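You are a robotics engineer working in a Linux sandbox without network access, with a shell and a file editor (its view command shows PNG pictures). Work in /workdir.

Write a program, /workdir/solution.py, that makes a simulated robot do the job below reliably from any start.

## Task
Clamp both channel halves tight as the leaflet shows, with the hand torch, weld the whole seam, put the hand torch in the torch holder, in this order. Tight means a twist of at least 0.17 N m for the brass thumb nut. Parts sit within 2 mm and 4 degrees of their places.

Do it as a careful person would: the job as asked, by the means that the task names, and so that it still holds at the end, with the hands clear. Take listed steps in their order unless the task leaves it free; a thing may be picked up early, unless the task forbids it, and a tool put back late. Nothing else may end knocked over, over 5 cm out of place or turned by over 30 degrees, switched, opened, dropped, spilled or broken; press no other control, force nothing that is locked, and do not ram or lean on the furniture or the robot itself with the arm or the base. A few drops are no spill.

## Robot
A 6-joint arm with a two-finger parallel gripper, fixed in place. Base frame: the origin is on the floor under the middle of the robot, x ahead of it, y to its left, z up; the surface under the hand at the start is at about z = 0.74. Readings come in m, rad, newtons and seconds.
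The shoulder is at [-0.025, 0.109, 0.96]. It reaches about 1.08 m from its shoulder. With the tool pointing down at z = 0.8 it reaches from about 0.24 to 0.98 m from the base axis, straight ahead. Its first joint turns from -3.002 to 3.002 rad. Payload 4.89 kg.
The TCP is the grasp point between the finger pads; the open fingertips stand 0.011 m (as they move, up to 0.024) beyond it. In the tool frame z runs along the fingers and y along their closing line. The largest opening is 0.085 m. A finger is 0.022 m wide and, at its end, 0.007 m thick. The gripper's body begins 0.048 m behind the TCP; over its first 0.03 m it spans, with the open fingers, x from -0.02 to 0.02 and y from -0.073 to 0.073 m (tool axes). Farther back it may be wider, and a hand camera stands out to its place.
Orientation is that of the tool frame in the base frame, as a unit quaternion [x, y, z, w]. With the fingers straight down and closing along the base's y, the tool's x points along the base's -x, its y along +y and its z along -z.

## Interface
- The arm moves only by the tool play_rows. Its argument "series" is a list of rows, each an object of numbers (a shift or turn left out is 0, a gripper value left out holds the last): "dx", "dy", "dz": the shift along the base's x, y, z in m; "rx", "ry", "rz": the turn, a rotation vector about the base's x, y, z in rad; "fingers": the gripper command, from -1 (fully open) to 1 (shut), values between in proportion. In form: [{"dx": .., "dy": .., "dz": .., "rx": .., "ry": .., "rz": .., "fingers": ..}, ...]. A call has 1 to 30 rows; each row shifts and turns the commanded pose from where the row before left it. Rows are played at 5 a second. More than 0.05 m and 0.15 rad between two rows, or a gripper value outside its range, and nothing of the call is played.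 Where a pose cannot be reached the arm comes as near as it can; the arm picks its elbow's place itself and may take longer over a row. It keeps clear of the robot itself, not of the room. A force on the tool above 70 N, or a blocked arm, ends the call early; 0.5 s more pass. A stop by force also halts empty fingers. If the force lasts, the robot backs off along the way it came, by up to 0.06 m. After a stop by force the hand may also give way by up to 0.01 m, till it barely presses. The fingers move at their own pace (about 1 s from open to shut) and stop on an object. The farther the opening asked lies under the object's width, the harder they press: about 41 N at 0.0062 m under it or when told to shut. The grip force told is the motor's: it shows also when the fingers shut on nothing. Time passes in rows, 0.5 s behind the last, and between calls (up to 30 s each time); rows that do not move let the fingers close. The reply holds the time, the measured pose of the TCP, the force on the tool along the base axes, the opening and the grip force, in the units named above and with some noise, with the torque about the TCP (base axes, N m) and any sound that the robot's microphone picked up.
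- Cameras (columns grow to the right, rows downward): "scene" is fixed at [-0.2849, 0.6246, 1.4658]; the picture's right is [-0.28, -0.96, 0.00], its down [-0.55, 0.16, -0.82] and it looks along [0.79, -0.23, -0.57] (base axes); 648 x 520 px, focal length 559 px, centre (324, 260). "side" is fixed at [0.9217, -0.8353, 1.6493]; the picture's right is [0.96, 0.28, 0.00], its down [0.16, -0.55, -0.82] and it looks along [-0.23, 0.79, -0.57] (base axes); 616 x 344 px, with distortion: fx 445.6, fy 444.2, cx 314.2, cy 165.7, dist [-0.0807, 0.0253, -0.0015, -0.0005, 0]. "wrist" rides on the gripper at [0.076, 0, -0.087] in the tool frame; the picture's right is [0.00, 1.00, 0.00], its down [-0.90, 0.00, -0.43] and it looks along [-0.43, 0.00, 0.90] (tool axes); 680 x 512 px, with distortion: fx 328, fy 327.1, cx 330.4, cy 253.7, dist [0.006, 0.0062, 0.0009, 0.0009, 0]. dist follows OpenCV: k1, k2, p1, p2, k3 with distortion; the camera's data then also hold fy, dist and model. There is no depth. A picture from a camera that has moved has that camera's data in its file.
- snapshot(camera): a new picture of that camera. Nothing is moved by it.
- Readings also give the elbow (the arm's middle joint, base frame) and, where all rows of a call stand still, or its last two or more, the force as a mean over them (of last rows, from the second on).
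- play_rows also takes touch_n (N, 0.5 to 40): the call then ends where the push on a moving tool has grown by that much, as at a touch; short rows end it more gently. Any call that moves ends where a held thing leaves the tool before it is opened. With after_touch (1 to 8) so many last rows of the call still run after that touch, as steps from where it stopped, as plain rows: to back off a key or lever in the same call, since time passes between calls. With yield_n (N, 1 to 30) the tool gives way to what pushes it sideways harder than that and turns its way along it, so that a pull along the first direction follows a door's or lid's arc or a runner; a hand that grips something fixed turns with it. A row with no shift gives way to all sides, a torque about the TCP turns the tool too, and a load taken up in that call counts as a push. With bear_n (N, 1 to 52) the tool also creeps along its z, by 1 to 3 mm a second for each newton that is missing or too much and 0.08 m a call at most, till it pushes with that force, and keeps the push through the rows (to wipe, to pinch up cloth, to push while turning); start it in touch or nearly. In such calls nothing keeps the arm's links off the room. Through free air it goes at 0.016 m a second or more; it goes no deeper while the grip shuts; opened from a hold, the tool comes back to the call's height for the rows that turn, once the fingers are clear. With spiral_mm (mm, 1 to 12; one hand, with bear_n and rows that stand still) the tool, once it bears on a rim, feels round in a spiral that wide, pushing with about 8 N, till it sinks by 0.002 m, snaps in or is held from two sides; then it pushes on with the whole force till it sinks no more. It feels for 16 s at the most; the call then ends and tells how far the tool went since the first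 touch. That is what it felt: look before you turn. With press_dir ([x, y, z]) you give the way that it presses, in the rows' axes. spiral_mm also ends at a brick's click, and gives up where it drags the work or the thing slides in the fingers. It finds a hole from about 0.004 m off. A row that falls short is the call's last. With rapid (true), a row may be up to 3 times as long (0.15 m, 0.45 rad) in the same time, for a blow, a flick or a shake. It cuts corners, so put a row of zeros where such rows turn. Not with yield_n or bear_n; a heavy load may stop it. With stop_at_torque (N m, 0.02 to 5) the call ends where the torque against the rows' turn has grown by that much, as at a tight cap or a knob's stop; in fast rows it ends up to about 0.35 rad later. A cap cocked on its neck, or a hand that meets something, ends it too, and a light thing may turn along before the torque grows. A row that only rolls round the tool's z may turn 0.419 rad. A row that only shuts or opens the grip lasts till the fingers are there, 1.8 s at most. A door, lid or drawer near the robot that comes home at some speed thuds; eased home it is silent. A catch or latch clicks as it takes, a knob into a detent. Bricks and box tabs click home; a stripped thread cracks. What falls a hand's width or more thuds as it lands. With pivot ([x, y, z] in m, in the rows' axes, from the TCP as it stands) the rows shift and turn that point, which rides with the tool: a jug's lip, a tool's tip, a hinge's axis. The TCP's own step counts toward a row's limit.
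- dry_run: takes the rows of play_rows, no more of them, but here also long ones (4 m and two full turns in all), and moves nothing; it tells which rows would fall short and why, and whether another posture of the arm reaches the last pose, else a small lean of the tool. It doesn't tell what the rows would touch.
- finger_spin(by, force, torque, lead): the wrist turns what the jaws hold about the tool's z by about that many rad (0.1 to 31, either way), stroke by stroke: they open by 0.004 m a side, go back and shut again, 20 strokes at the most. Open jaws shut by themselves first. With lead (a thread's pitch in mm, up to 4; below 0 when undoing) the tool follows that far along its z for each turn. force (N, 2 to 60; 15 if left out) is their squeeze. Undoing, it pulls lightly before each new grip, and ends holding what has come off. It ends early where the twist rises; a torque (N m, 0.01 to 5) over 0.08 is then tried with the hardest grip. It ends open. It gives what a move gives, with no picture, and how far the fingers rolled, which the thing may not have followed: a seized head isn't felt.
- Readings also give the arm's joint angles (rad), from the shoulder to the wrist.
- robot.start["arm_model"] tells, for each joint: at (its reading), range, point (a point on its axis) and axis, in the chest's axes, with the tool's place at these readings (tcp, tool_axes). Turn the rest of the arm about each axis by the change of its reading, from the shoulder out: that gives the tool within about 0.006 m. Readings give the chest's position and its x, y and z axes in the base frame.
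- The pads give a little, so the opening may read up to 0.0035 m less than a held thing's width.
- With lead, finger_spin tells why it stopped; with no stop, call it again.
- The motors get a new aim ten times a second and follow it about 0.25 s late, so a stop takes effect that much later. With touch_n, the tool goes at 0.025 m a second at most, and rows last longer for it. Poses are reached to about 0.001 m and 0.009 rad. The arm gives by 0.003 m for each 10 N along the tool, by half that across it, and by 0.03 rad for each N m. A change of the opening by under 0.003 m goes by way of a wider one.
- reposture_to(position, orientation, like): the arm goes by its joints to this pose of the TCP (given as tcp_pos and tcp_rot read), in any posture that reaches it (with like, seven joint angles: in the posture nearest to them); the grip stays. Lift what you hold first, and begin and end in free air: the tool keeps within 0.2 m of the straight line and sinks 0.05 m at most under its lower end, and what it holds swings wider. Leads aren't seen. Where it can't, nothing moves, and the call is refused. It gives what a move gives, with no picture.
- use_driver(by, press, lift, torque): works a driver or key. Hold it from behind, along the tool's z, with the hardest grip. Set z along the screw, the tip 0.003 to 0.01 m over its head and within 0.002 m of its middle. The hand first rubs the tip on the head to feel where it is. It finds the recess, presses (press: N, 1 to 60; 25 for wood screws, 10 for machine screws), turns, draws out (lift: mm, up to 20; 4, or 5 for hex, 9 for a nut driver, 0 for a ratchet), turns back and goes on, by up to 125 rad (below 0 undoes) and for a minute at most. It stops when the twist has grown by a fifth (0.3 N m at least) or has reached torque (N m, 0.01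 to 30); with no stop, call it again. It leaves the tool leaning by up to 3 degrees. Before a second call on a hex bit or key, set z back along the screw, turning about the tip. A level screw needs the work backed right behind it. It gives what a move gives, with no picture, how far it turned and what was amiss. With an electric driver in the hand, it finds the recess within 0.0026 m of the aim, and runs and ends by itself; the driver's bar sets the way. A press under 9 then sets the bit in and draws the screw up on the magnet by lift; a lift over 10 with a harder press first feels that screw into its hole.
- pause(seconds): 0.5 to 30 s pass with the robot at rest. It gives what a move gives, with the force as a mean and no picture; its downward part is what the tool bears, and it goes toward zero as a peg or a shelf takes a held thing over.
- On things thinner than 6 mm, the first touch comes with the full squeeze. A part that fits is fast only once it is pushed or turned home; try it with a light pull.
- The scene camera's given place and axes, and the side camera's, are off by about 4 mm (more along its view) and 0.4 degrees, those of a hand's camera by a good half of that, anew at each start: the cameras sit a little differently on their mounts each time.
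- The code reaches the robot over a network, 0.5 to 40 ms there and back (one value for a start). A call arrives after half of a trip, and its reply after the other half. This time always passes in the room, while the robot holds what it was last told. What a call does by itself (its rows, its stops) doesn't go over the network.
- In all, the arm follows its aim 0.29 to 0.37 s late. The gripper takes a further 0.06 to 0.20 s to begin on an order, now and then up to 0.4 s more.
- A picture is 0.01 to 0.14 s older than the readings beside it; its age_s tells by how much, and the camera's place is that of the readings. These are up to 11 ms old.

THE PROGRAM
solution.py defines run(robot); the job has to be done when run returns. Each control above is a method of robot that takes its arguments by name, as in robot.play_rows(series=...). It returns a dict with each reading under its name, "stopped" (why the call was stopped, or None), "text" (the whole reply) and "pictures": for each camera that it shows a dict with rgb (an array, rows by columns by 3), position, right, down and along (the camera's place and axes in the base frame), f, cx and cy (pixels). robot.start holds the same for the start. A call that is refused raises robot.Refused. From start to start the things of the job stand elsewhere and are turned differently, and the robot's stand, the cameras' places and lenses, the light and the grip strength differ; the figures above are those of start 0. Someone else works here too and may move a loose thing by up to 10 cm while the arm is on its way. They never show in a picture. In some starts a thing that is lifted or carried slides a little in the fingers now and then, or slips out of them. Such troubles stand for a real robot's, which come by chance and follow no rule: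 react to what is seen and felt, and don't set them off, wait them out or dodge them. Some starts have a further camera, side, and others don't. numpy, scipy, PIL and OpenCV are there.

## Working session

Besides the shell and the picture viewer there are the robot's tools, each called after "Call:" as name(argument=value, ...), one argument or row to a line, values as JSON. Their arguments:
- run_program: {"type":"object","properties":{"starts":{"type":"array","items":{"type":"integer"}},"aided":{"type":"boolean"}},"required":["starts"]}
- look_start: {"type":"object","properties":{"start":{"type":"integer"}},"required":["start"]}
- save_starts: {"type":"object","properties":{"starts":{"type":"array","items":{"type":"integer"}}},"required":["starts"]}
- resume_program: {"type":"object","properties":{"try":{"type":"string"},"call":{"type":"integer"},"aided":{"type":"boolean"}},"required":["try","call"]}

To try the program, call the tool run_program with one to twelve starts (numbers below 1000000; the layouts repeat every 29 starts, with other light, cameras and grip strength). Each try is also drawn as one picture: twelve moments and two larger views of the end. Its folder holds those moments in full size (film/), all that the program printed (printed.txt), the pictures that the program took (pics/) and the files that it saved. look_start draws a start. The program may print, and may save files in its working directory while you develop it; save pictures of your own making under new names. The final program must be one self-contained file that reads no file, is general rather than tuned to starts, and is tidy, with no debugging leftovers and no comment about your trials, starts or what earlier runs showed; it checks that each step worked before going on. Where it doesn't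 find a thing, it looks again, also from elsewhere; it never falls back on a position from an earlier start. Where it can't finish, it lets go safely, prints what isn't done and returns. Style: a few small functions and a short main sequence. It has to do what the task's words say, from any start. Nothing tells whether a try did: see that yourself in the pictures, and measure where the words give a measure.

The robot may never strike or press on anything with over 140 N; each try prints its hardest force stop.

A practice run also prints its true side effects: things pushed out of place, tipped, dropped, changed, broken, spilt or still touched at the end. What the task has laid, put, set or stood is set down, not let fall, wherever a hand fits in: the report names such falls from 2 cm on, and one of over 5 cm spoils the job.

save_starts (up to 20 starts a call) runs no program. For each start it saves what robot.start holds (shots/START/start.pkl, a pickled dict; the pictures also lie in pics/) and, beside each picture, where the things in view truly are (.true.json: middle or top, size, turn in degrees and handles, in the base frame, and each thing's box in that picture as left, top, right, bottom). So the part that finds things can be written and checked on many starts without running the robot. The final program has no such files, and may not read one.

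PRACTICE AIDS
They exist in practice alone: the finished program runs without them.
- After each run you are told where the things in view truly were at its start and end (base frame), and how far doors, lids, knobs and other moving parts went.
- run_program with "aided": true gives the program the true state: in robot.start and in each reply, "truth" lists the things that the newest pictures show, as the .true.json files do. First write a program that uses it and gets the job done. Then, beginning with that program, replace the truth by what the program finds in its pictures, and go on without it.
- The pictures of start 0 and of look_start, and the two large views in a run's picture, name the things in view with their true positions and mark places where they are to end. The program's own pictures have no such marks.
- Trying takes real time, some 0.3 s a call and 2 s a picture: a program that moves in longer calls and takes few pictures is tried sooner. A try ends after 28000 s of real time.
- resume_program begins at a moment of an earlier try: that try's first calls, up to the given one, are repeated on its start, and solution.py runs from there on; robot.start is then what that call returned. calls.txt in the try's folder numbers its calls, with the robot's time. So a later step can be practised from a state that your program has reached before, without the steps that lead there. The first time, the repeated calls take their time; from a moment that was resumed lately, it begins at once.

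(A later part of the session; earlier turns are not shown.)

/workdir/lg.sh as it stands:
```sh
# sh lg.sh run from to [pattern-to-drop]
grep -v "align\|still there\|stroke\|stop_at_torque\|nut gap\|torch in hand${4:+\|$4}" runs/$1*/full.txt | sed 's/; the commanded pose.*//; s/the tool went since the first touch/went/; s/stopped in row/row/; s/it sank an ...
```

```bash
cd /workdir && sh lg.sh 022 245 490 "at grasp\|lifted"; grep "nut gap\|stroke.*torque" runs/022*/full.txt | cut -c1-70 | awk '{printf "%s | ", $0; if (NR%3==0) print ""}' | sed 's/  */ /g' | cut -c1-220
```

```text
[250] in hand [-0.41 0.11 0.24 -0. 3.21 -0. ] 0.64
[252] > {'bear_n': 10, 'spiral_mm': 3} t 560.80 F [-0.3, 0.8, -0.5] M [-0.03, -0.02, -0.02] w 0.02 | went: [-0.0003, 0.0, -0.0003] / row 5: sank
[252] guided [-0.15 -0.21 7.11 1.07 -0.08 -0.15] [ 0.18 -0.7 6.73]
[276] == checkpoint tighten a pair of thumb nuts cpu 91.00 wall 654.95 sim 621.50
[308] == checkpoint screw on a thumb nut cpu 92.42 wall 729.83 sim 685.60
[310] inspect thumb nut [299.16 -0.88 9. ] 0.00 0.68
[312] inspect thumb nut [298.65 -1.02 9. ] 0.00 0.65
[312] restage thumb nut [298.65 -1.02 9. ] 0.00 lean [ 0. -27. 0.] 0 22 38 to [ 240. -210. 9.] 0.00
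[320] in hand [ 0.09 0.17 -0.65 -0. 1.02 -0. ] 0.38
[321] > {'touch_n': 4} t 729.60 F [0.8, 0.2, 0.5] M [0.01, -0.01, -0.01] w 0.02 | row 9: touch
[321] set down [-0.51 -0.23 0.52 0.08 -0.08 0.02] [-0.2 0.8 0.5]
[326] inspect thumb nut [ 241.79 -209.85 8.6 ] 180.00 0.78
[328] inspect thumb nut [ 241.4 -209.93 9.39] 176.68 0.74
[328] restage thumb nut [ 241.4 -209.93 9.39] 176.68 lean [-0.37 41.71 0. ] 19 22 38 to [ 240. -210. 11.08] 96.00
[338] in hand [-0.15 0.13 -0.65 0. 9.31 -0.17] 0.58
[339] > {'touch_n': 4} t 770.50 F [-0.4, 0.9, 0.5] M [0.0, 0.02, -0.02] w 0.02 | row 12: touch
[339] set down [-0.59 -0.38 -0.13 0.03 1.61 0.05] [-0.9 -0.4 0.5]
[344] inspect thumb nut [ 240.39 -210.21 10.24] 90.00 0.78
[346] inspect thumb nut [ 240.26 -210.18 10.24] 90.00 0.78
[346] restage thumb nut [ 240.26 -210.18 10.24] 90.00 lean [-0.15 45. 0. ] 9 22 38 to [ 240. -210. 9.] 0.00
[355] in hand [-0.35 0.03 -1.11 0. -0.45 -0. ] 0.73
[356] > {'touch_n': 4} t 807.30 F [0.2, 0.6, 1.0] M [-0.03, -0.01, 0.0] w 0.02 | row 9: touch
[356] set down [-0.42 0.51 0.59 -0.02 0.04 0.1 ] [-0.6 0.2 1. ]
[361] inspect thumb nut [ 241.3 -209.8 9. ] 0.00 0.85
[369] in hand [-0.56 0.04 0.52 -0. 0.18 -0. ] 0.64
[372] > {'bear_n': 10, 'spiral_mm': 3} t 839.40 F [0.2, -1.0, 0.3] M [0.02, -0.04, -0.02] w 0.02 | went: [-0.0001, 0.0001, -0.0003] / row 5: sank
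[372] guided [ 0.37 0.48 7.34 0.27 -0.44 0.03] [ 0.08 -0.66 7.33]
[399] == checkpoint screw on a thumb nut cpu 133.92 wall 940.09 sim 905.90
[401] inspect thumb nut [ 339.48 -122.27 9. ] 0.00 0.82
[401] restage thumb nut [ 339.48 -122.27 9. ] 0.00 lean [26.08 -6.99 0. ] 0 22 38 to [ 320. -240. 9.] 0.00
[409] in hand [-0.33 -0.01 0.51 -0. 2.29 0. ] 0.72
[410] > {'touch_n': 4} t 930.60 F [-0.8, -0.6, -0.4] M [0.0, -0.02, 0.01] w 0.02 | row 10: touch
[410] set down [ 0.37 -0.11 0.76 -0.46 0.33 0.11] [ 0.6 -0.8 -0.4]
[415] inspect thumb nut [ 320.79 -239.23 9. ] 0.00 0.82
[423] in hand [-0.42 0.27 0.08 0. 4.52 -0. ] 0.63
[425] > {'bear_n': 10, 'spiral_mm': 3} t 960.70 F [0.6, 0.1, 1.1] M [-0.01, 0.04, 0.01] w 0.02 | went: [-0.0003, -0.0001, -0.0003] / row 5: sank
[425] guided [ 0.16 -0.28 6.83 0.69 0.2 -0.01] [-0.19 -0.46 6.8 ]
[452] == checkpoint tighten a pair of thumb nuts cpu 144.88 wall 1075.76 sim 1026.90
[482] == checkpoint weld the seam cpu 146.39 wall 1138.33 sim 1077.60
[484] torch home [-0.24 0.28 0. 0. -0. 0.29] 0.96
[226] nut gap [105.04 24. 43.18] 0.63 [105. 24. 43.58] [105. | [239] nut gap [105. 24.04 39.87] 0.61 [105. 24. 39.6] [105.09 | [263] nut gap [-104.98 23.99 43.43] 0.63 [-105. 24. 43.58] | 
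[276] nut gap [-104.94 24. 39.8 ] 0.67 [-105. 24. 39.6] [- | [283] stroke 59.51 20.80 [ 0.5 0.2 -0. ] [-105.01 23.89 60.63] st | [284] stroke 3.40 20.80 [-0.2 0.7 0.9] [-105.01 23.89 60.63] sto | 
[287] nut gap [-104.95 23.99 38.62] 0.66 [-105. 24. 39.] [-105 | [296] stroke 147.70 21.10 [-0.4 0.7 -0.7] [104.69 23.75 60.86] stop | [297] stroke 3.92 21.10 [ 1.4 -0.2 -0.5] [104.69 23.75 60.86] stoppe | 
[300] nut gap [104.96 23.98 38.21] 0.71 [105. 24. 39.] [104.59 23 | [304] stroke 9.91 21.10 [-0.1 -0.4 -0.9] [-104.91 23.99 61.23] sto | [305] stroke 3.66 21.10 [ 0.3 0.3 -0.7] [-104.91 23.99 61.13] sto | 
[308] nut gap [-104.9 23.94 38.66] 0.68 [-105. 24. 39.] [-104 | [383] nut gap [105.05 -24.04 43.64] 0.66 [105. -24. 43.58] [105. | [399] nut gap [105.03 -24.03 39.42] 0.65 [105. -24. 39.6] [105.28 | 
[436] nut gap [-105. -23.99 43.61] 0.61 [-105. -24. 43.59] | [452] nut gap [-104.99 -23.95 39.41] 0.64 [-105. -24. 39.6] [- | [454] stroke 206.09 21.20 [ 1. -0.2 0. ] [-105.02 -23.91 61.31] s | 
[458] stroke 5.49 21.20 [ 0.4 -0.5 -0.6] [-104.92 -23.91 61.31] sto | [461] nut gap [-105. -23.99 38.69] 0.65 [-105. -24. 39.] [-105 | [470] stroke 12.45 21.30 [ 0.8 -0.1 0.5] [104.98 -23.85 60.93] stopp | 
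[471] stroke 3.81 21.30 [-0.6 0.8 0.6] [104.68 -23.85 60.83] stoppe | [474] nut gap [105.02 -24.13 38.63] 0.67 [105. -24. 39.] [104.58 -23 | [478] stroke 15.22 21.10 [-0.2 0.4 -0.2] [-105.22 -24.21 61.11] st | 
[479] stroke 3.78 21.10 [-0.4 1.1 0.1] [-105.22 -24.21 61.11] sto | [482] nut gap [-104.97 -23.99 39.2 ] 0.65 [-105. -24. 39.] [-104 | 
```

```bash
cd /workdir && ls && wc -l src/* && cat mk.sh && cat src/a_geom.py src/b_view.py src/c_fit.py
```

```text
ba.py
base.py
dev.py
dl.py
ed.py
ex1.py
ex2.py
fake.py
geo.py
he4.npy
lay.py
lg.sh
mk.sh
mont.py
ov.py
ov2.py
pics
runs
shots
show.py
solution.py
src
src_bak1
start0
summ.py
t1.py
t10.py
t11.py
t12.py
t13.py
t14.py
t15.py
t16.py
t17.py
t18.py
t19.py
t2.py
t20.py
t21.py
t22.py
t23.py
t24.py
t25.py
t26.py
t3.py
t4.py
t5.py
t6.py
t7.py
t8.py
t9.py
tl.py
truthlib.py
v
  160 src/a_geom.py
  129 src/b_view.py
  176 src/c_fit.py
  283 src/d_arm.py
  262 src/e_parts.py
  148 src/f_grasp.py
  139 src/g_hand.py
   78 src/h_jig.py
  121 src/i_nuts.py
  140 src/j_weld.py
   95 src/k_main.py
   44 src/x_collect.py
   50 src/x_dev.py
   44 src/y_base.py
   53 src/y_exp.py
    1 src/y_none.py
   23 src/y_tmp.py
 1946 total
cat src/[a-w]_*.py > dev.py; echo 'def LOG(*a): pass' >> dev.py
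cat src/[a-w]_*.py src/x_dev.py ${1:+src/$1.py} > solution.py
[ -n "$2" ] && echo "RESUME=('$2',$3)" >> solution.py
python3 -m pyflakes solution.py 2>/dev/null; python3 -c "import solution"
"""Set up the seam jig as its leaflet shows, weld the seam and put the torch back.

Lengths are in mm. Poses are 4 x 4 matrices in the jig's frame: the origin is on the bench under
the jig's middle, x runs along the seam toward the torch holder, y away from the robot, z up.
"""
import contextlib
import functools
import heapq
import itertools

import cv2
import numpy as np
from scipy.optimize import least_squares
from scipy.spatial.transform import Rotation


class Trouble(Exception):
    """A step did not work."""


class Unreachable(Trouble):
    """The hand cannot get to a pose; nothing has moved."""


class Unfit(Trouble):
    """A step did not work, and trying it again would not help."""


# ---------------------------------------------------------------- geometry

def pose(at=(0, 0, 0), turn=(0, 0, 0)):
    m = np.eye(4)
    m[:3, :3] = Rotation.from_rotvec(np.array(turn, float)).as_matrix()
    m[:3, 3] = at
    return m


def shift(x=0, y=0, z=0):
    return pose((x, y, z))


def spin(axis, degrees):
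    return pose(turn=np.radians(degrees) * np.eye(3)["xyz".index(axis)])


inv = np.linalg.inv
norm = np.linalg.norm
DOWN = spin("y", 180)


def apply(m, points):
    return np.asarray(points, float) @ m[:3, :3].T + m[:3, 3]


def turn_of(m):
    return Rotation.from_matrix(m[:3, :3]).as_rotvec()


def heading(m):
    return np.degrees(np.arctan2(m[1, 0], m[0, 0]))


def tilt_of(m):
    return np.degrees(np.arccos(np.clip(m[2, 2], -1, 1)))


def wrap(degrees, period=360):
    return (degrees + period / 2) % period - period / 2


def box(x0, x1, y0, y1, z0, z1):
    """A box as its pose and half sizes."""
    return shift((x0 + x1) / 2, (y0 + y1) / 2, (z0 + z1) / 2), np.abs([x1 - x0, y1 - y0, z1 - z0]) / 2


def moved(m, boxes):
    return [(m @ where, half) for where, half in boxes]


def corners(boxes):
    signs = np.array(list(itertools.product((-1, 1), repeat=3)))
    return np.vstack([apply(where, signs * half) for where, half in boxes])


def skin(boxes, step):
    """Points on the boxes' faces."""
    points = []
    for where, half in boxes:
        axes = [np.linspace(-h, h, int(np.ceil(2 * h / step)) + 1) for h in half]
        grid = np.stack(np.meshgrid(*axes), -1).reshape(-1, 3)
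        points.append(apply(where, grid[np.isclose(abs(grid), half).any(1)]))
    return np.vstack(points)


def distance(points, boxes):
    """Each point's distance from the nearest box, negative inside."""
    best, columns = np.full(len(points), 1e3), np.transpose(points)
    for where, half in boxes:
        out = abs(where[:3, :3].T @ (columns - where[:3, 3:])) - half[:, None]
        best = np.minimum(best, np.sqrt((np.maximum(out, 0) ** 2).sum(0)) + np.minimum(out.max(0), 0))
    return best


def hidden(points, eye, boxes):
    """Which points a box hides from the eye."""
    blocked = np.zeros(len(points), bool)
    for where, half in boxes:
        start = (points - where[:3, 3]) @ where[:3, :3]
        way = (eye - points) @ where[:3, :3] + 1e-9
        a, b = (-half - start) / way, (half - start) / way
        enter, leave = np.minimum(a, b).max(1), np.maximum(a, b).min(1)
        blocked |= (enter < leave) & (leave > 0) & (enter < 1)
    return blocked


# ---------------------------------------------------------------- the station and the hand

BENCH_HEIGHT = 740
PLATE_TOP = 15
PLATE = box(-140, 140, -85, 85, 0, PLATE_TOP)
SIGNS = [(1, 1), (1, -1), (-1, 1), (-1, -1)]
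STUD_X, STUD_Y, STUD_TOP = 105, 24, 38
HOLE_X, HOLE_Y = 20, 62.15
STOP_RACK = box(175, 275, -100, 140, 0, 12)
JIG = ([box(-140, 140, -85, 85, 0, 5)]
       + [box(20 * i, 140 * i, 10.3 * j, 85 * j, 0, PLATE_TOP) for i, j in SIGNS]
       + [box(-20, 20, 34 * j, 85 * j, 0, PLATE_TOP) for j in (1, -1)]
       + [box(100.5 * i, 140 * i, -11, 11, 0, PLATE_TOP) for i in (1, -1)])
FITTINGS = ([box(101 * i, 109 * i, 20 * j, 28 * j, 15, STUD_TOP) for i, j in SIGNS]
            + [box(86 * i, 91 * i, 41 * j, 47 * j, 15, 20) for i, j in SIGNS]
            + [box(121 * i, 131 * i, 66 * j, 76 * j, 15, 19) for i, j in SIGNS]
            + [box(220, 230, 15, 25, 12, 16), box(340, 350, -106, -96, 6, 10), box(340, 350, -10, 0, 6, 10)])
RACKS = [STOP_RACK, box(-346, -330, 46, 134, 0, 12), box(-228, -212, 46, 134, 0, 12),
         box(-330, -228, 79, 101, 0, 5), box(-65, -50, 111, 159, 0, 12), box(50, 65, 111, 159, 0, 12),
         box(-50, 50, 124, 146, 0, 5)]
HOLDER = [box(309, 381, -109, 74, 0, 6), box(323, 367, -94, -54, 0, 106), box(326, 364, 45, 65, 0, 133)]
TORCH_AT_REST = [box(327, 363, -90, -40, 103, 163), box(330, 360, -40, 70, 128, 158),
                 box(338, 352, 70, 125, 115, 151)]
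ROOM = [box(310, 580, 222, 370, 0, 190), box(-900, 900, 365, 465, 0, 900),
        (shift(-370, 160, 0) @ spin("x", -26) @ shift(0, 40, 150), np.array([222, 40, 150]))]
BENCH = box(-900, 900, -450, 400, -50, 0)
STATION = JIG + FITTINGS + RACKS + HOLDER + TORCH_AT_REST + ROOM
LENS = shift(75.5, 0, -87) @ spin("y", -25.5) @ spin("z", 90)


def tip_reach(opening):
    """How far the fingertips stand beyond the TCP."""
    return 11 + 57.15 * (np.sqrt(1 - (0.651 - (85 - opening) / 114.3) ** 2) - 0.759)


def finger_boxes(opening):
    h, e = opening / 2, tip_reach(opening)
    return [b for s in (1, -1) for b in (
        box(-11, 11, s * h, s * (h + 7.5), e - 42, e),
        box(-8, 8, s * (h + 7), s * (h + 13.5), e - 45, e - 6),
        box(-20, 20, s * (h - 2), s * (h + 31), e - 70, e - 42))]


PALM = [box(-20, 20, -66, 66, -105, -58), box(-36, 36, -38, 38, -290, -68), box(-70, -35, -28, 28, -135, -70)]
CAMERA_BODY = [box(58, 105, -22, 22, -128, -78), box(35, 70, -10, 10, -138, -105)]


# ---------------------------------------------------------------- pictures

def camera_pose(picture):
    axes = np.array([picture[k] for k in ("right", "down", "along")]).T
    return pose(1000 * np.array(picture["position"]), Rotation.from_matrix(axes).as_rotvec())


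class View:
    """A picture with its camera's model. The hand's camera is placed by the tool's pose and its lens on it."""

    def __init__(self, picture, tool=None, lens=None, opening=85):
        self.rgb = picture["rgb"].astype(np.float32)
        self.focal = np.array([picture["f"], picture.get("fy", picture["f"])])
        self.centre = np.array([picture["cx"], picture["cy"]])
        self.dist = np.array(picture.get("dist", np.zeros(5)), float)
        self.told = camera_pose(picture) if tool is None else tool @ lens
        self.told_tool, self.opening = tool, opening
        bench = self.rgb[is_not_bench(self.rgb) < 0.1]
        self.gain = 150 / np.median(bench[:, 1]) if len(bench) > 3000 else 1.0
        self.place(np.eye(4), np.zeros(6))

    def place(self, frame, mount):
        """Put the camera into the given frame, with its mount's error taken out."""
        self.pose = inv(frame) @ self.told @ pose(mount[:3], mount[3:] / 100)
        self.eye = self.pose[:3, 3]
        self.hand = []
        if self.told_tool is not None:
            self.tool = inv(frame) @ self.told_tool
            self.hand = moved(self.tool, finger_boxes(self.opening) + PALM[:2])
        return self

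    def project(self, points):
        q = (points - self.eye) @ self.pose[:3, :3]
        depth = np.maximum(q[..., 2], 1e-3)
        x, y = q[..., 0] / depth, q[..., 1] / depth
        r = x * x + y * y
        k1, k2, p1, p2, k3 = self.dist
        gain = 1 + r * (k1 + r * (k2 + r * k3))
        bent = np.stack([x * gain + 2 * p1 * x * y + p2 * (r + 2 * x * x),
                         y * gain + p1 * (r + 2 * y * y) + 2 * p2 * x * y], -1)
        return np.clip(bent * self.focal + self.centre, -1e4, 1e4)

    def on_level(self, pixels, z):
        """Where the pixels' rays meet the height z."""
        matrix = np.array([[self.focal[0], 0, self.centre[0]], [0, self.focal[1], self.centre[1]], [0, 0, 1]])
        flat = cv2.undistortPoints(np.array(pixels, float).reshape(-1, 1, 2), matrix, self.dist)[:, 0]
        rays = np.c_[flat, np.ones(len(flat))] @ self.pose[:3, :3].T
        return self.eye + rays * ((z - self.eye[2]) / np.minimum(rays[:, 2], -1e-3))[:, None]

    def sees(self, points, boxes=(), border=4):
        pixels = self.project(points)
        inside = ((pixels > border) & (pixels < np.array(self.rgb.shape[1::-1]) - 1 - border)).all(1)
        return inside & ~hidden(points, self.eye, self.hand + list(boxes))


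def sample(image, pixels):
    pixels = pixels.astype(np.float32)
    return cv2.remap(image, pixels[..., 0], pixels[..., 1], cv2.INTER_LINEAR)


def ramp(value, low, high):
    return np.clip((value - low) / (high - low), 0, 1)


def chroma(rgb):
    return np.moveaxis(rgb / (rgb.sum(-1, keepdims=True) + 12), -1, 0)


def is_not_bench(rgb):
    red, green, blue = chroma(rgb)
    return np.maximum(1 - ramp(green - red, 0.04, 0.2), ramp(blue - green, 0.09, 0.15))


def is_blue(rgb):
    red, green, blue = chroma(rgb)
    return ramp(blue - green - 0.25 * np.maximum(green - red, 0), 0.03, 0.14)


def is_copper(rgb):
    red, green, blue = chroma(rgb)
    return ramp(rgb[..., 0] - rgb[..., 1], 30, 70) * ramp(red - green - 0.8 * (green - blue), -0.02, 0.06)


def is_yellow(rgb):
    red, green, blue = chroma(rgb)
    return (ramp(green - blue, 0.02, 0.12) * ramp(green - blue - 0.8 * (red - green), -0.03, 0.03)
            * ramp(rgb[..., 1] - rgb[..., 2], 8, 36))


def is_steel(rgb):
    red, green, blue = chroma(rgb)
    return ramp(blue - red, -0.038, -0.012) * (1 - ramp(blue - red, 0.06, 0.24)) * ramp(rgb[..., 2], 50, 105)


def white_balance(views):
    """The gains for red, green and blue that give the jig's plate its usual tint."""
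    points = np.array([(x, y, PLATE_TOP) for x in range(-120, 121, 8) for y in (-70, -55, -45, 45, 55, 70)], float)
    colours = np.vstack([sample(v.rgb, v.project(points)[None])[0][v.sees(points)] for v in views])
    return (np.median(colours[:, 0] / (colours[:, 2] + 1e-3)) / 1.15) ** np.array([-0.5, 0, 0.5], np.float32)


def spot_jig(view):
    """The jig's rough pose in the view's frame, and how well the plate and its rack match."""
    step, half = 5, 80
    xs, ys = np.arange(-700, 1500, step), np.arange(-1400, 1400, step)
    grid = np.stack(np.broadcast_arrays(xs[None], ys[:, None], PLATE_TOP), -1).astype(float)
    seen = view.sees(grid.reshape(-1, 3)).reshape(grid.shape[:2])
    rgb = sample(view.rgb, view.project(grid))
    red, green, blue = chroma(rgb)
    teal = ramp(np.minimum(green, blue) - red, 0.08, 0.16) * seen
    light = rgb[..., 1] / np.median(rgb[..., 1][teal > 0.5]) if teal.max() > 0.5 else teal
    dull = (1 - teal) * seen * (1 - ramp(light, 0.9, 1.2))
    maps = [teal, dull * ramp(light, 0.25, 0.4), dull * (1 - ramp(light, 0.3, 0.5))]
    cells = np.arange(-half, half + 1) * step
    cells = np.stack(np.broadcast_arrays(cells[None], cells[:, None], 0), -1).reshape(-1, 3)
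    best = (-1, None)
    for yaw in range(0, 360, 3):
        local = apply(spin("z", -yaw), cells)
        plate, rack = distance(local, [PLATE]), distance(local, [STOP_RACK])
        rim = np.minimum(plate, rack)
        zones = [(rim > 8) & (rim < 28), plate <= 0, rack <= 0]
        score = sum(share * cv2.filter2D(m.astype(np.float32), -1, (z / z.sum()).reshape(2 * half + 1, -1))
                    for share, m, z in zip((0.5, 0.3, 0.2), maps, zones))
        row, column = np.unravel_index(score.argmax(), score.shape)
        if score.max() > best[0]:
            best = (score.max(), shift(xs[column], ys[row]) @ spin("z", yaw))
    return best


# ---------------------------------------------------------------- fitting shapes to pictures

def prism(profile, z0, z1, step=3.0, where=np.eye(4), rims_only=False, coloured=True):
    """Points on a prism's edges, as rows of: place, tangent, the two faces' normals, (sharp, coloured, 0)."""
    profile, up = np.c_[np.array(profile, float), np.zeros(len(profile))], np.array([0, 0, 1.0])
    ways = np.roll(profile, -1, 0) - profile
    normals = np.cross(ways, up) / norm(ways, axis=1)[:, None]
    rows = []

    def edge(start, way, first, second):
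        count = max(1, round(norm(way) / step))
        flags = (first @ second < 0.7 or rims_only, coloured, 0)
        rows.extend([start + way * (i + 0.5) / count, way / norm(way), first, second, flags] for i in range(count))

    for start, way, normal, before in zip(profile, ways, normals, np.roll(normals, 1, 0)):
        edge(start + z1 * up, way, up, up if rims_only else normal)
        edge(start + z0 * up, way, -up, -up if rims_only else normal)
        if not rims_only:
            edge(start + z0 * up, (z1 - z0) * up, normal, before)
    rows = np.array(rows)
    rows[:, :4] = rows[:, :4] @ where[:3, :3].T
    rows[:, 0] += where[:3, 3]
    return rows


def oblong(x, y):
    return [(-x, -y), (x, -y), (x, y), (-x, y)]


def circle(radius, x=0, y=0, count=20):
    angles = np.arange(count) * 2 * np.pi / count
    return np.c_[x + radius * np.cos(angles), y + radius * np.sin(angles)]


def drum(radius, z0, z1):
    """Boxes that together fill a cylinder."""
    return [moved(spin("z", a), [box(-0.965 * radius, 0.965 * radius, -0.26 * radius, 0.26 * radius, z0, z1)])[0]
            for a in range(0, 180, 30)]


class Shape:
    """A thing's edges, the boxes that fill it and a test for its colour."""

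    def __init__(self, name, edges, solids, colour, count=1, footprint=None, rests=(np.eye(4),), steepest=-2):
        self.name, self.edges, self.solids, self.colour = name, np.vstack(edges), solids, colour
        self.count, self.footprint, self.rests, self.steepest = count, footprint, rests, steepest
        self.points, self.is_round = skin(solids, 6), len(solids) > 5


def visible_edges(view, shape, where, others):
    """The edge points that the view shows, their normals in the picture and which lie on the outline."""
    local = shape.edges[:, 0]
    place = apply(where, local)
    tangent, first, second = (shape.edges[:, i] @ where[:3, :3].T for i in (1, 2, 3))
    sight = (view.eye - place) / norm(view.eye - place, axis=1)[:, None]
    facing = [((face * sight).sum(1) > 0) & (face[:, 2] > shape.steepest) for face in (first, second)]
    fronts = np.sum(facing, 0)
    own = moved(where, shape.solids) if len(shape.solids) > 1 else []
    out = np.cross(tangent, sight)
    keep = ((fronts == 1) | ((fronts == 2) & (shape.edges[:, 4, 0] > 0))) & (norm(out, axis=1) > 0.3)
    back = np.where(facing[0][:, None], second, first)
    out *= (np.where((out * back).sum(1) < 0, -1, 1) / (norm(out, axis=1) + 1e-9))[:, None]
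    keep &= view.sees(place + 0.4 * (first + second), own + list(others))
    keep &= ~hidden(place + 2.5 * out, view.eye, view.hand) & ~hidden(place - 2.5 * out, view.eye, view.hand)
    outline = (fronts == 1) & (shape.edges[:, 4, 1] > 0)
    local, place, tangent, out, sight, outline = (a[keep] for a in (local, place, tangent, out, sight, outline))
    outline &= ~hidden(place + out - 300 * sight, view.eye, own)
    pixels = view.project(place)
    along = view.project(place + 0.1 * tangent) - pixels
    normal = along[:, ::-1] * (1, -1) / (norm(along, axis=1)[:, None] + 1e-9)
    normal *= np.where(((view.project(place + 0.1 * out) - pixels) * normal).sum(1) < 0, -1, 1)[:, None]
    return local, pixels, normal, outline


def match_edges(view, shape, where, reach, by_colour, others=()):
    """For each visible edge point: the picture's nearest fitting edge, and how clear it is."""
    local, pixels, normal, outline = visible_edges(view, shape, where, others)
    if by_colour:
        local, pixels, normal = local[outline], pixels[outline], normal[outline]
    if not len(local):
        return local, pixels, normal, np.zeros(0)
    steps = np.arange(-reach - 1, reach + 1.01, 0.25)
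    profile = sample(view.rgb, pixels[:, None] + steps[None, :, None] * normal[:, None])
    if by_colour:
        share = shape.colour(profile * view.gain)
        slope = np.maximum(share[:, :-8] - share[:, 8:], 0) / 0.6
        slope = cv2.blur(slope, (5, 1))
    else:
        slope = norm(profile[:, 2:-6] - profile[:, 6:-2], axis=2) / 16
    steps = steps[4:-4]
    best = (slope * np.exp(-0.5 * (steps / reach) ** 2)).argmax(1).clip(1, len(steps) - 2)
    left, peak, right = (slope[np.arange(len(best)), best + i] for i in (-1, 0, 1))
    fine = np.clip(0.5 * (right - left) / np.maximum(2 * peak - left - right, 1e-6), -2, 2)
    found = pixels + (steps[best] + 0.25 * fine)[:, None] * normal
    return local, found, normal, np.minimum(peak, 1) * (abs(steps[best]) < reach - 0.4)


def misfit(view, where, match):
    local, found, normal, weight = match
    return weight * ((view.project(apply(where, local)) - found) * normal).sum(1)


def solve(errors, looseness, soft):
    """The numbers that make the errors small, with little regard for outliers."""
    def damped(x):
        e = errors(x)
        return np.r_[np.sign(e) * soft * np.sqrt(np.log1p((e / soft) ** 2)), x / looseness]
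    return least_squares(damped, np.zeros(len(looseness)), max_nfev=12).x


def nudged(where, x):
    """The pose shifted by x[:3] and turned by x[3:] degrees about its own origin, in the frame's axes."""
    return shift(*(where[:3, 3] + x[:3])) @ pose(turn=np.radians(x[3:])) @ shift(*-where[:3, 3]) @ where


def difference(where, origin):
    """The nudge that leads from the origin to the pose."""
    return np.r_[where[:3, 3] - origin[:3, 3], np.degrees(turn_of(where @ inv(origin)))]


FREE = np.array([30, 30, 10, 10, 10, 30.0])
SLIDING = np.array([30, 30, 3, 0.001, 0.001, 30.0])
LEVEL = np.array([30, 30, 0.001, 0.001, 0.001, 30.0])
COARSE = [(14, True), (8, True), (4, True)]
FINE = [(3, False), (2, False), (1.5, False)]
SEARCH = COARSE + FINE


def fit(shape, where, views, looseness=LEVEL, others=(), passes=SEARCH):
    """The pose at which the shape's edges lie on the pictures' edges."""
    if shape.is_round and abs(where[2, 2]) > 0.8:
        looseness = np.r_[looseness[:5], 0.001]
    for reach, by_colour in passes:
        matches = [match_edges(view, shape, where, reach, by_colour, others) for view in views]
        where = nudged(where, solve(
            lambda x: np.concatenate([misfit(v, nudged(where, x), m) for v, m in zip(views, matches)]),
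            looseness, reach / 4))
    return where


def agreement(shape, where, views, others=(), tests=(True, False)):
    """The share of the shape's visible edges that the pictures confirm, by their colour and by their contrast."""
    shares = []
    for by_colour in tests:
        matches = [match_edges(view, shape, where, 3, by_colour, others) for view in views]
        hits = [(m[3] > 0.4) * (1 - ramp(abs(misfit(v, where, m[:3] + (1,))), 0.7 + by_colour / 2, 1.5 + by_colour))
                for v, m in zip(views, matches)]
        shares.append(sum(h.sum() for h in hits) / (sum(map(len, hits)) + 3))
    return np.prod(shares) ** (1 / len(shares))


CROSS = [(100.5, -10.3), (100.5, 10.3), (20, 10.3), (20, 34), (-20, 34), (-20, 10.3)]
JIG_SHAPE = Shape("jig", [prism(oblong(140, 85), 0, PLATE_TOP, 5)]
                  + [prism(p, 0, PLATE_TOP, 3, rims_only=True) for p in
                     [CROSS + [(-x, -y) for x, y in CROSS]] + [circle(4, HOLE_X * i, HOLE_Y * j) for i, j in SIGNS]],
                  [PLATE], is_not_bench)


def calibrate(views, frame, mount, passes):
    """The jig's frame and the error of the camera's mount that best explain all views of the jig."""
    looseness = np.array([30, 30, 0.3, 0.05, 0.05, 10, 4, 4, 8, 0.5, 0.5, 0.5])
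    for reach, by_colour in passes:
        matches = [match_edges(v.place(frame, mount), JIG_SHAPE, np.eye(4), reach, by_colour, FITTINGS[:4])
                   for v in views]

        def errors(x):
            placed = [v.place(nudged(frame, x[:6]), mount + x[6:]) for v in views]
            return np.concatenate([misfit(v, np.eye(4), m) for v, m in zip(placed, matches)])

        x = solve(errors, looseness, reach / 4)
        frame, mount = nudged(frame, x[:6]), mount + x[6:]
    for view in views:
        view.place(frame, mount)
    return frame, mount
```

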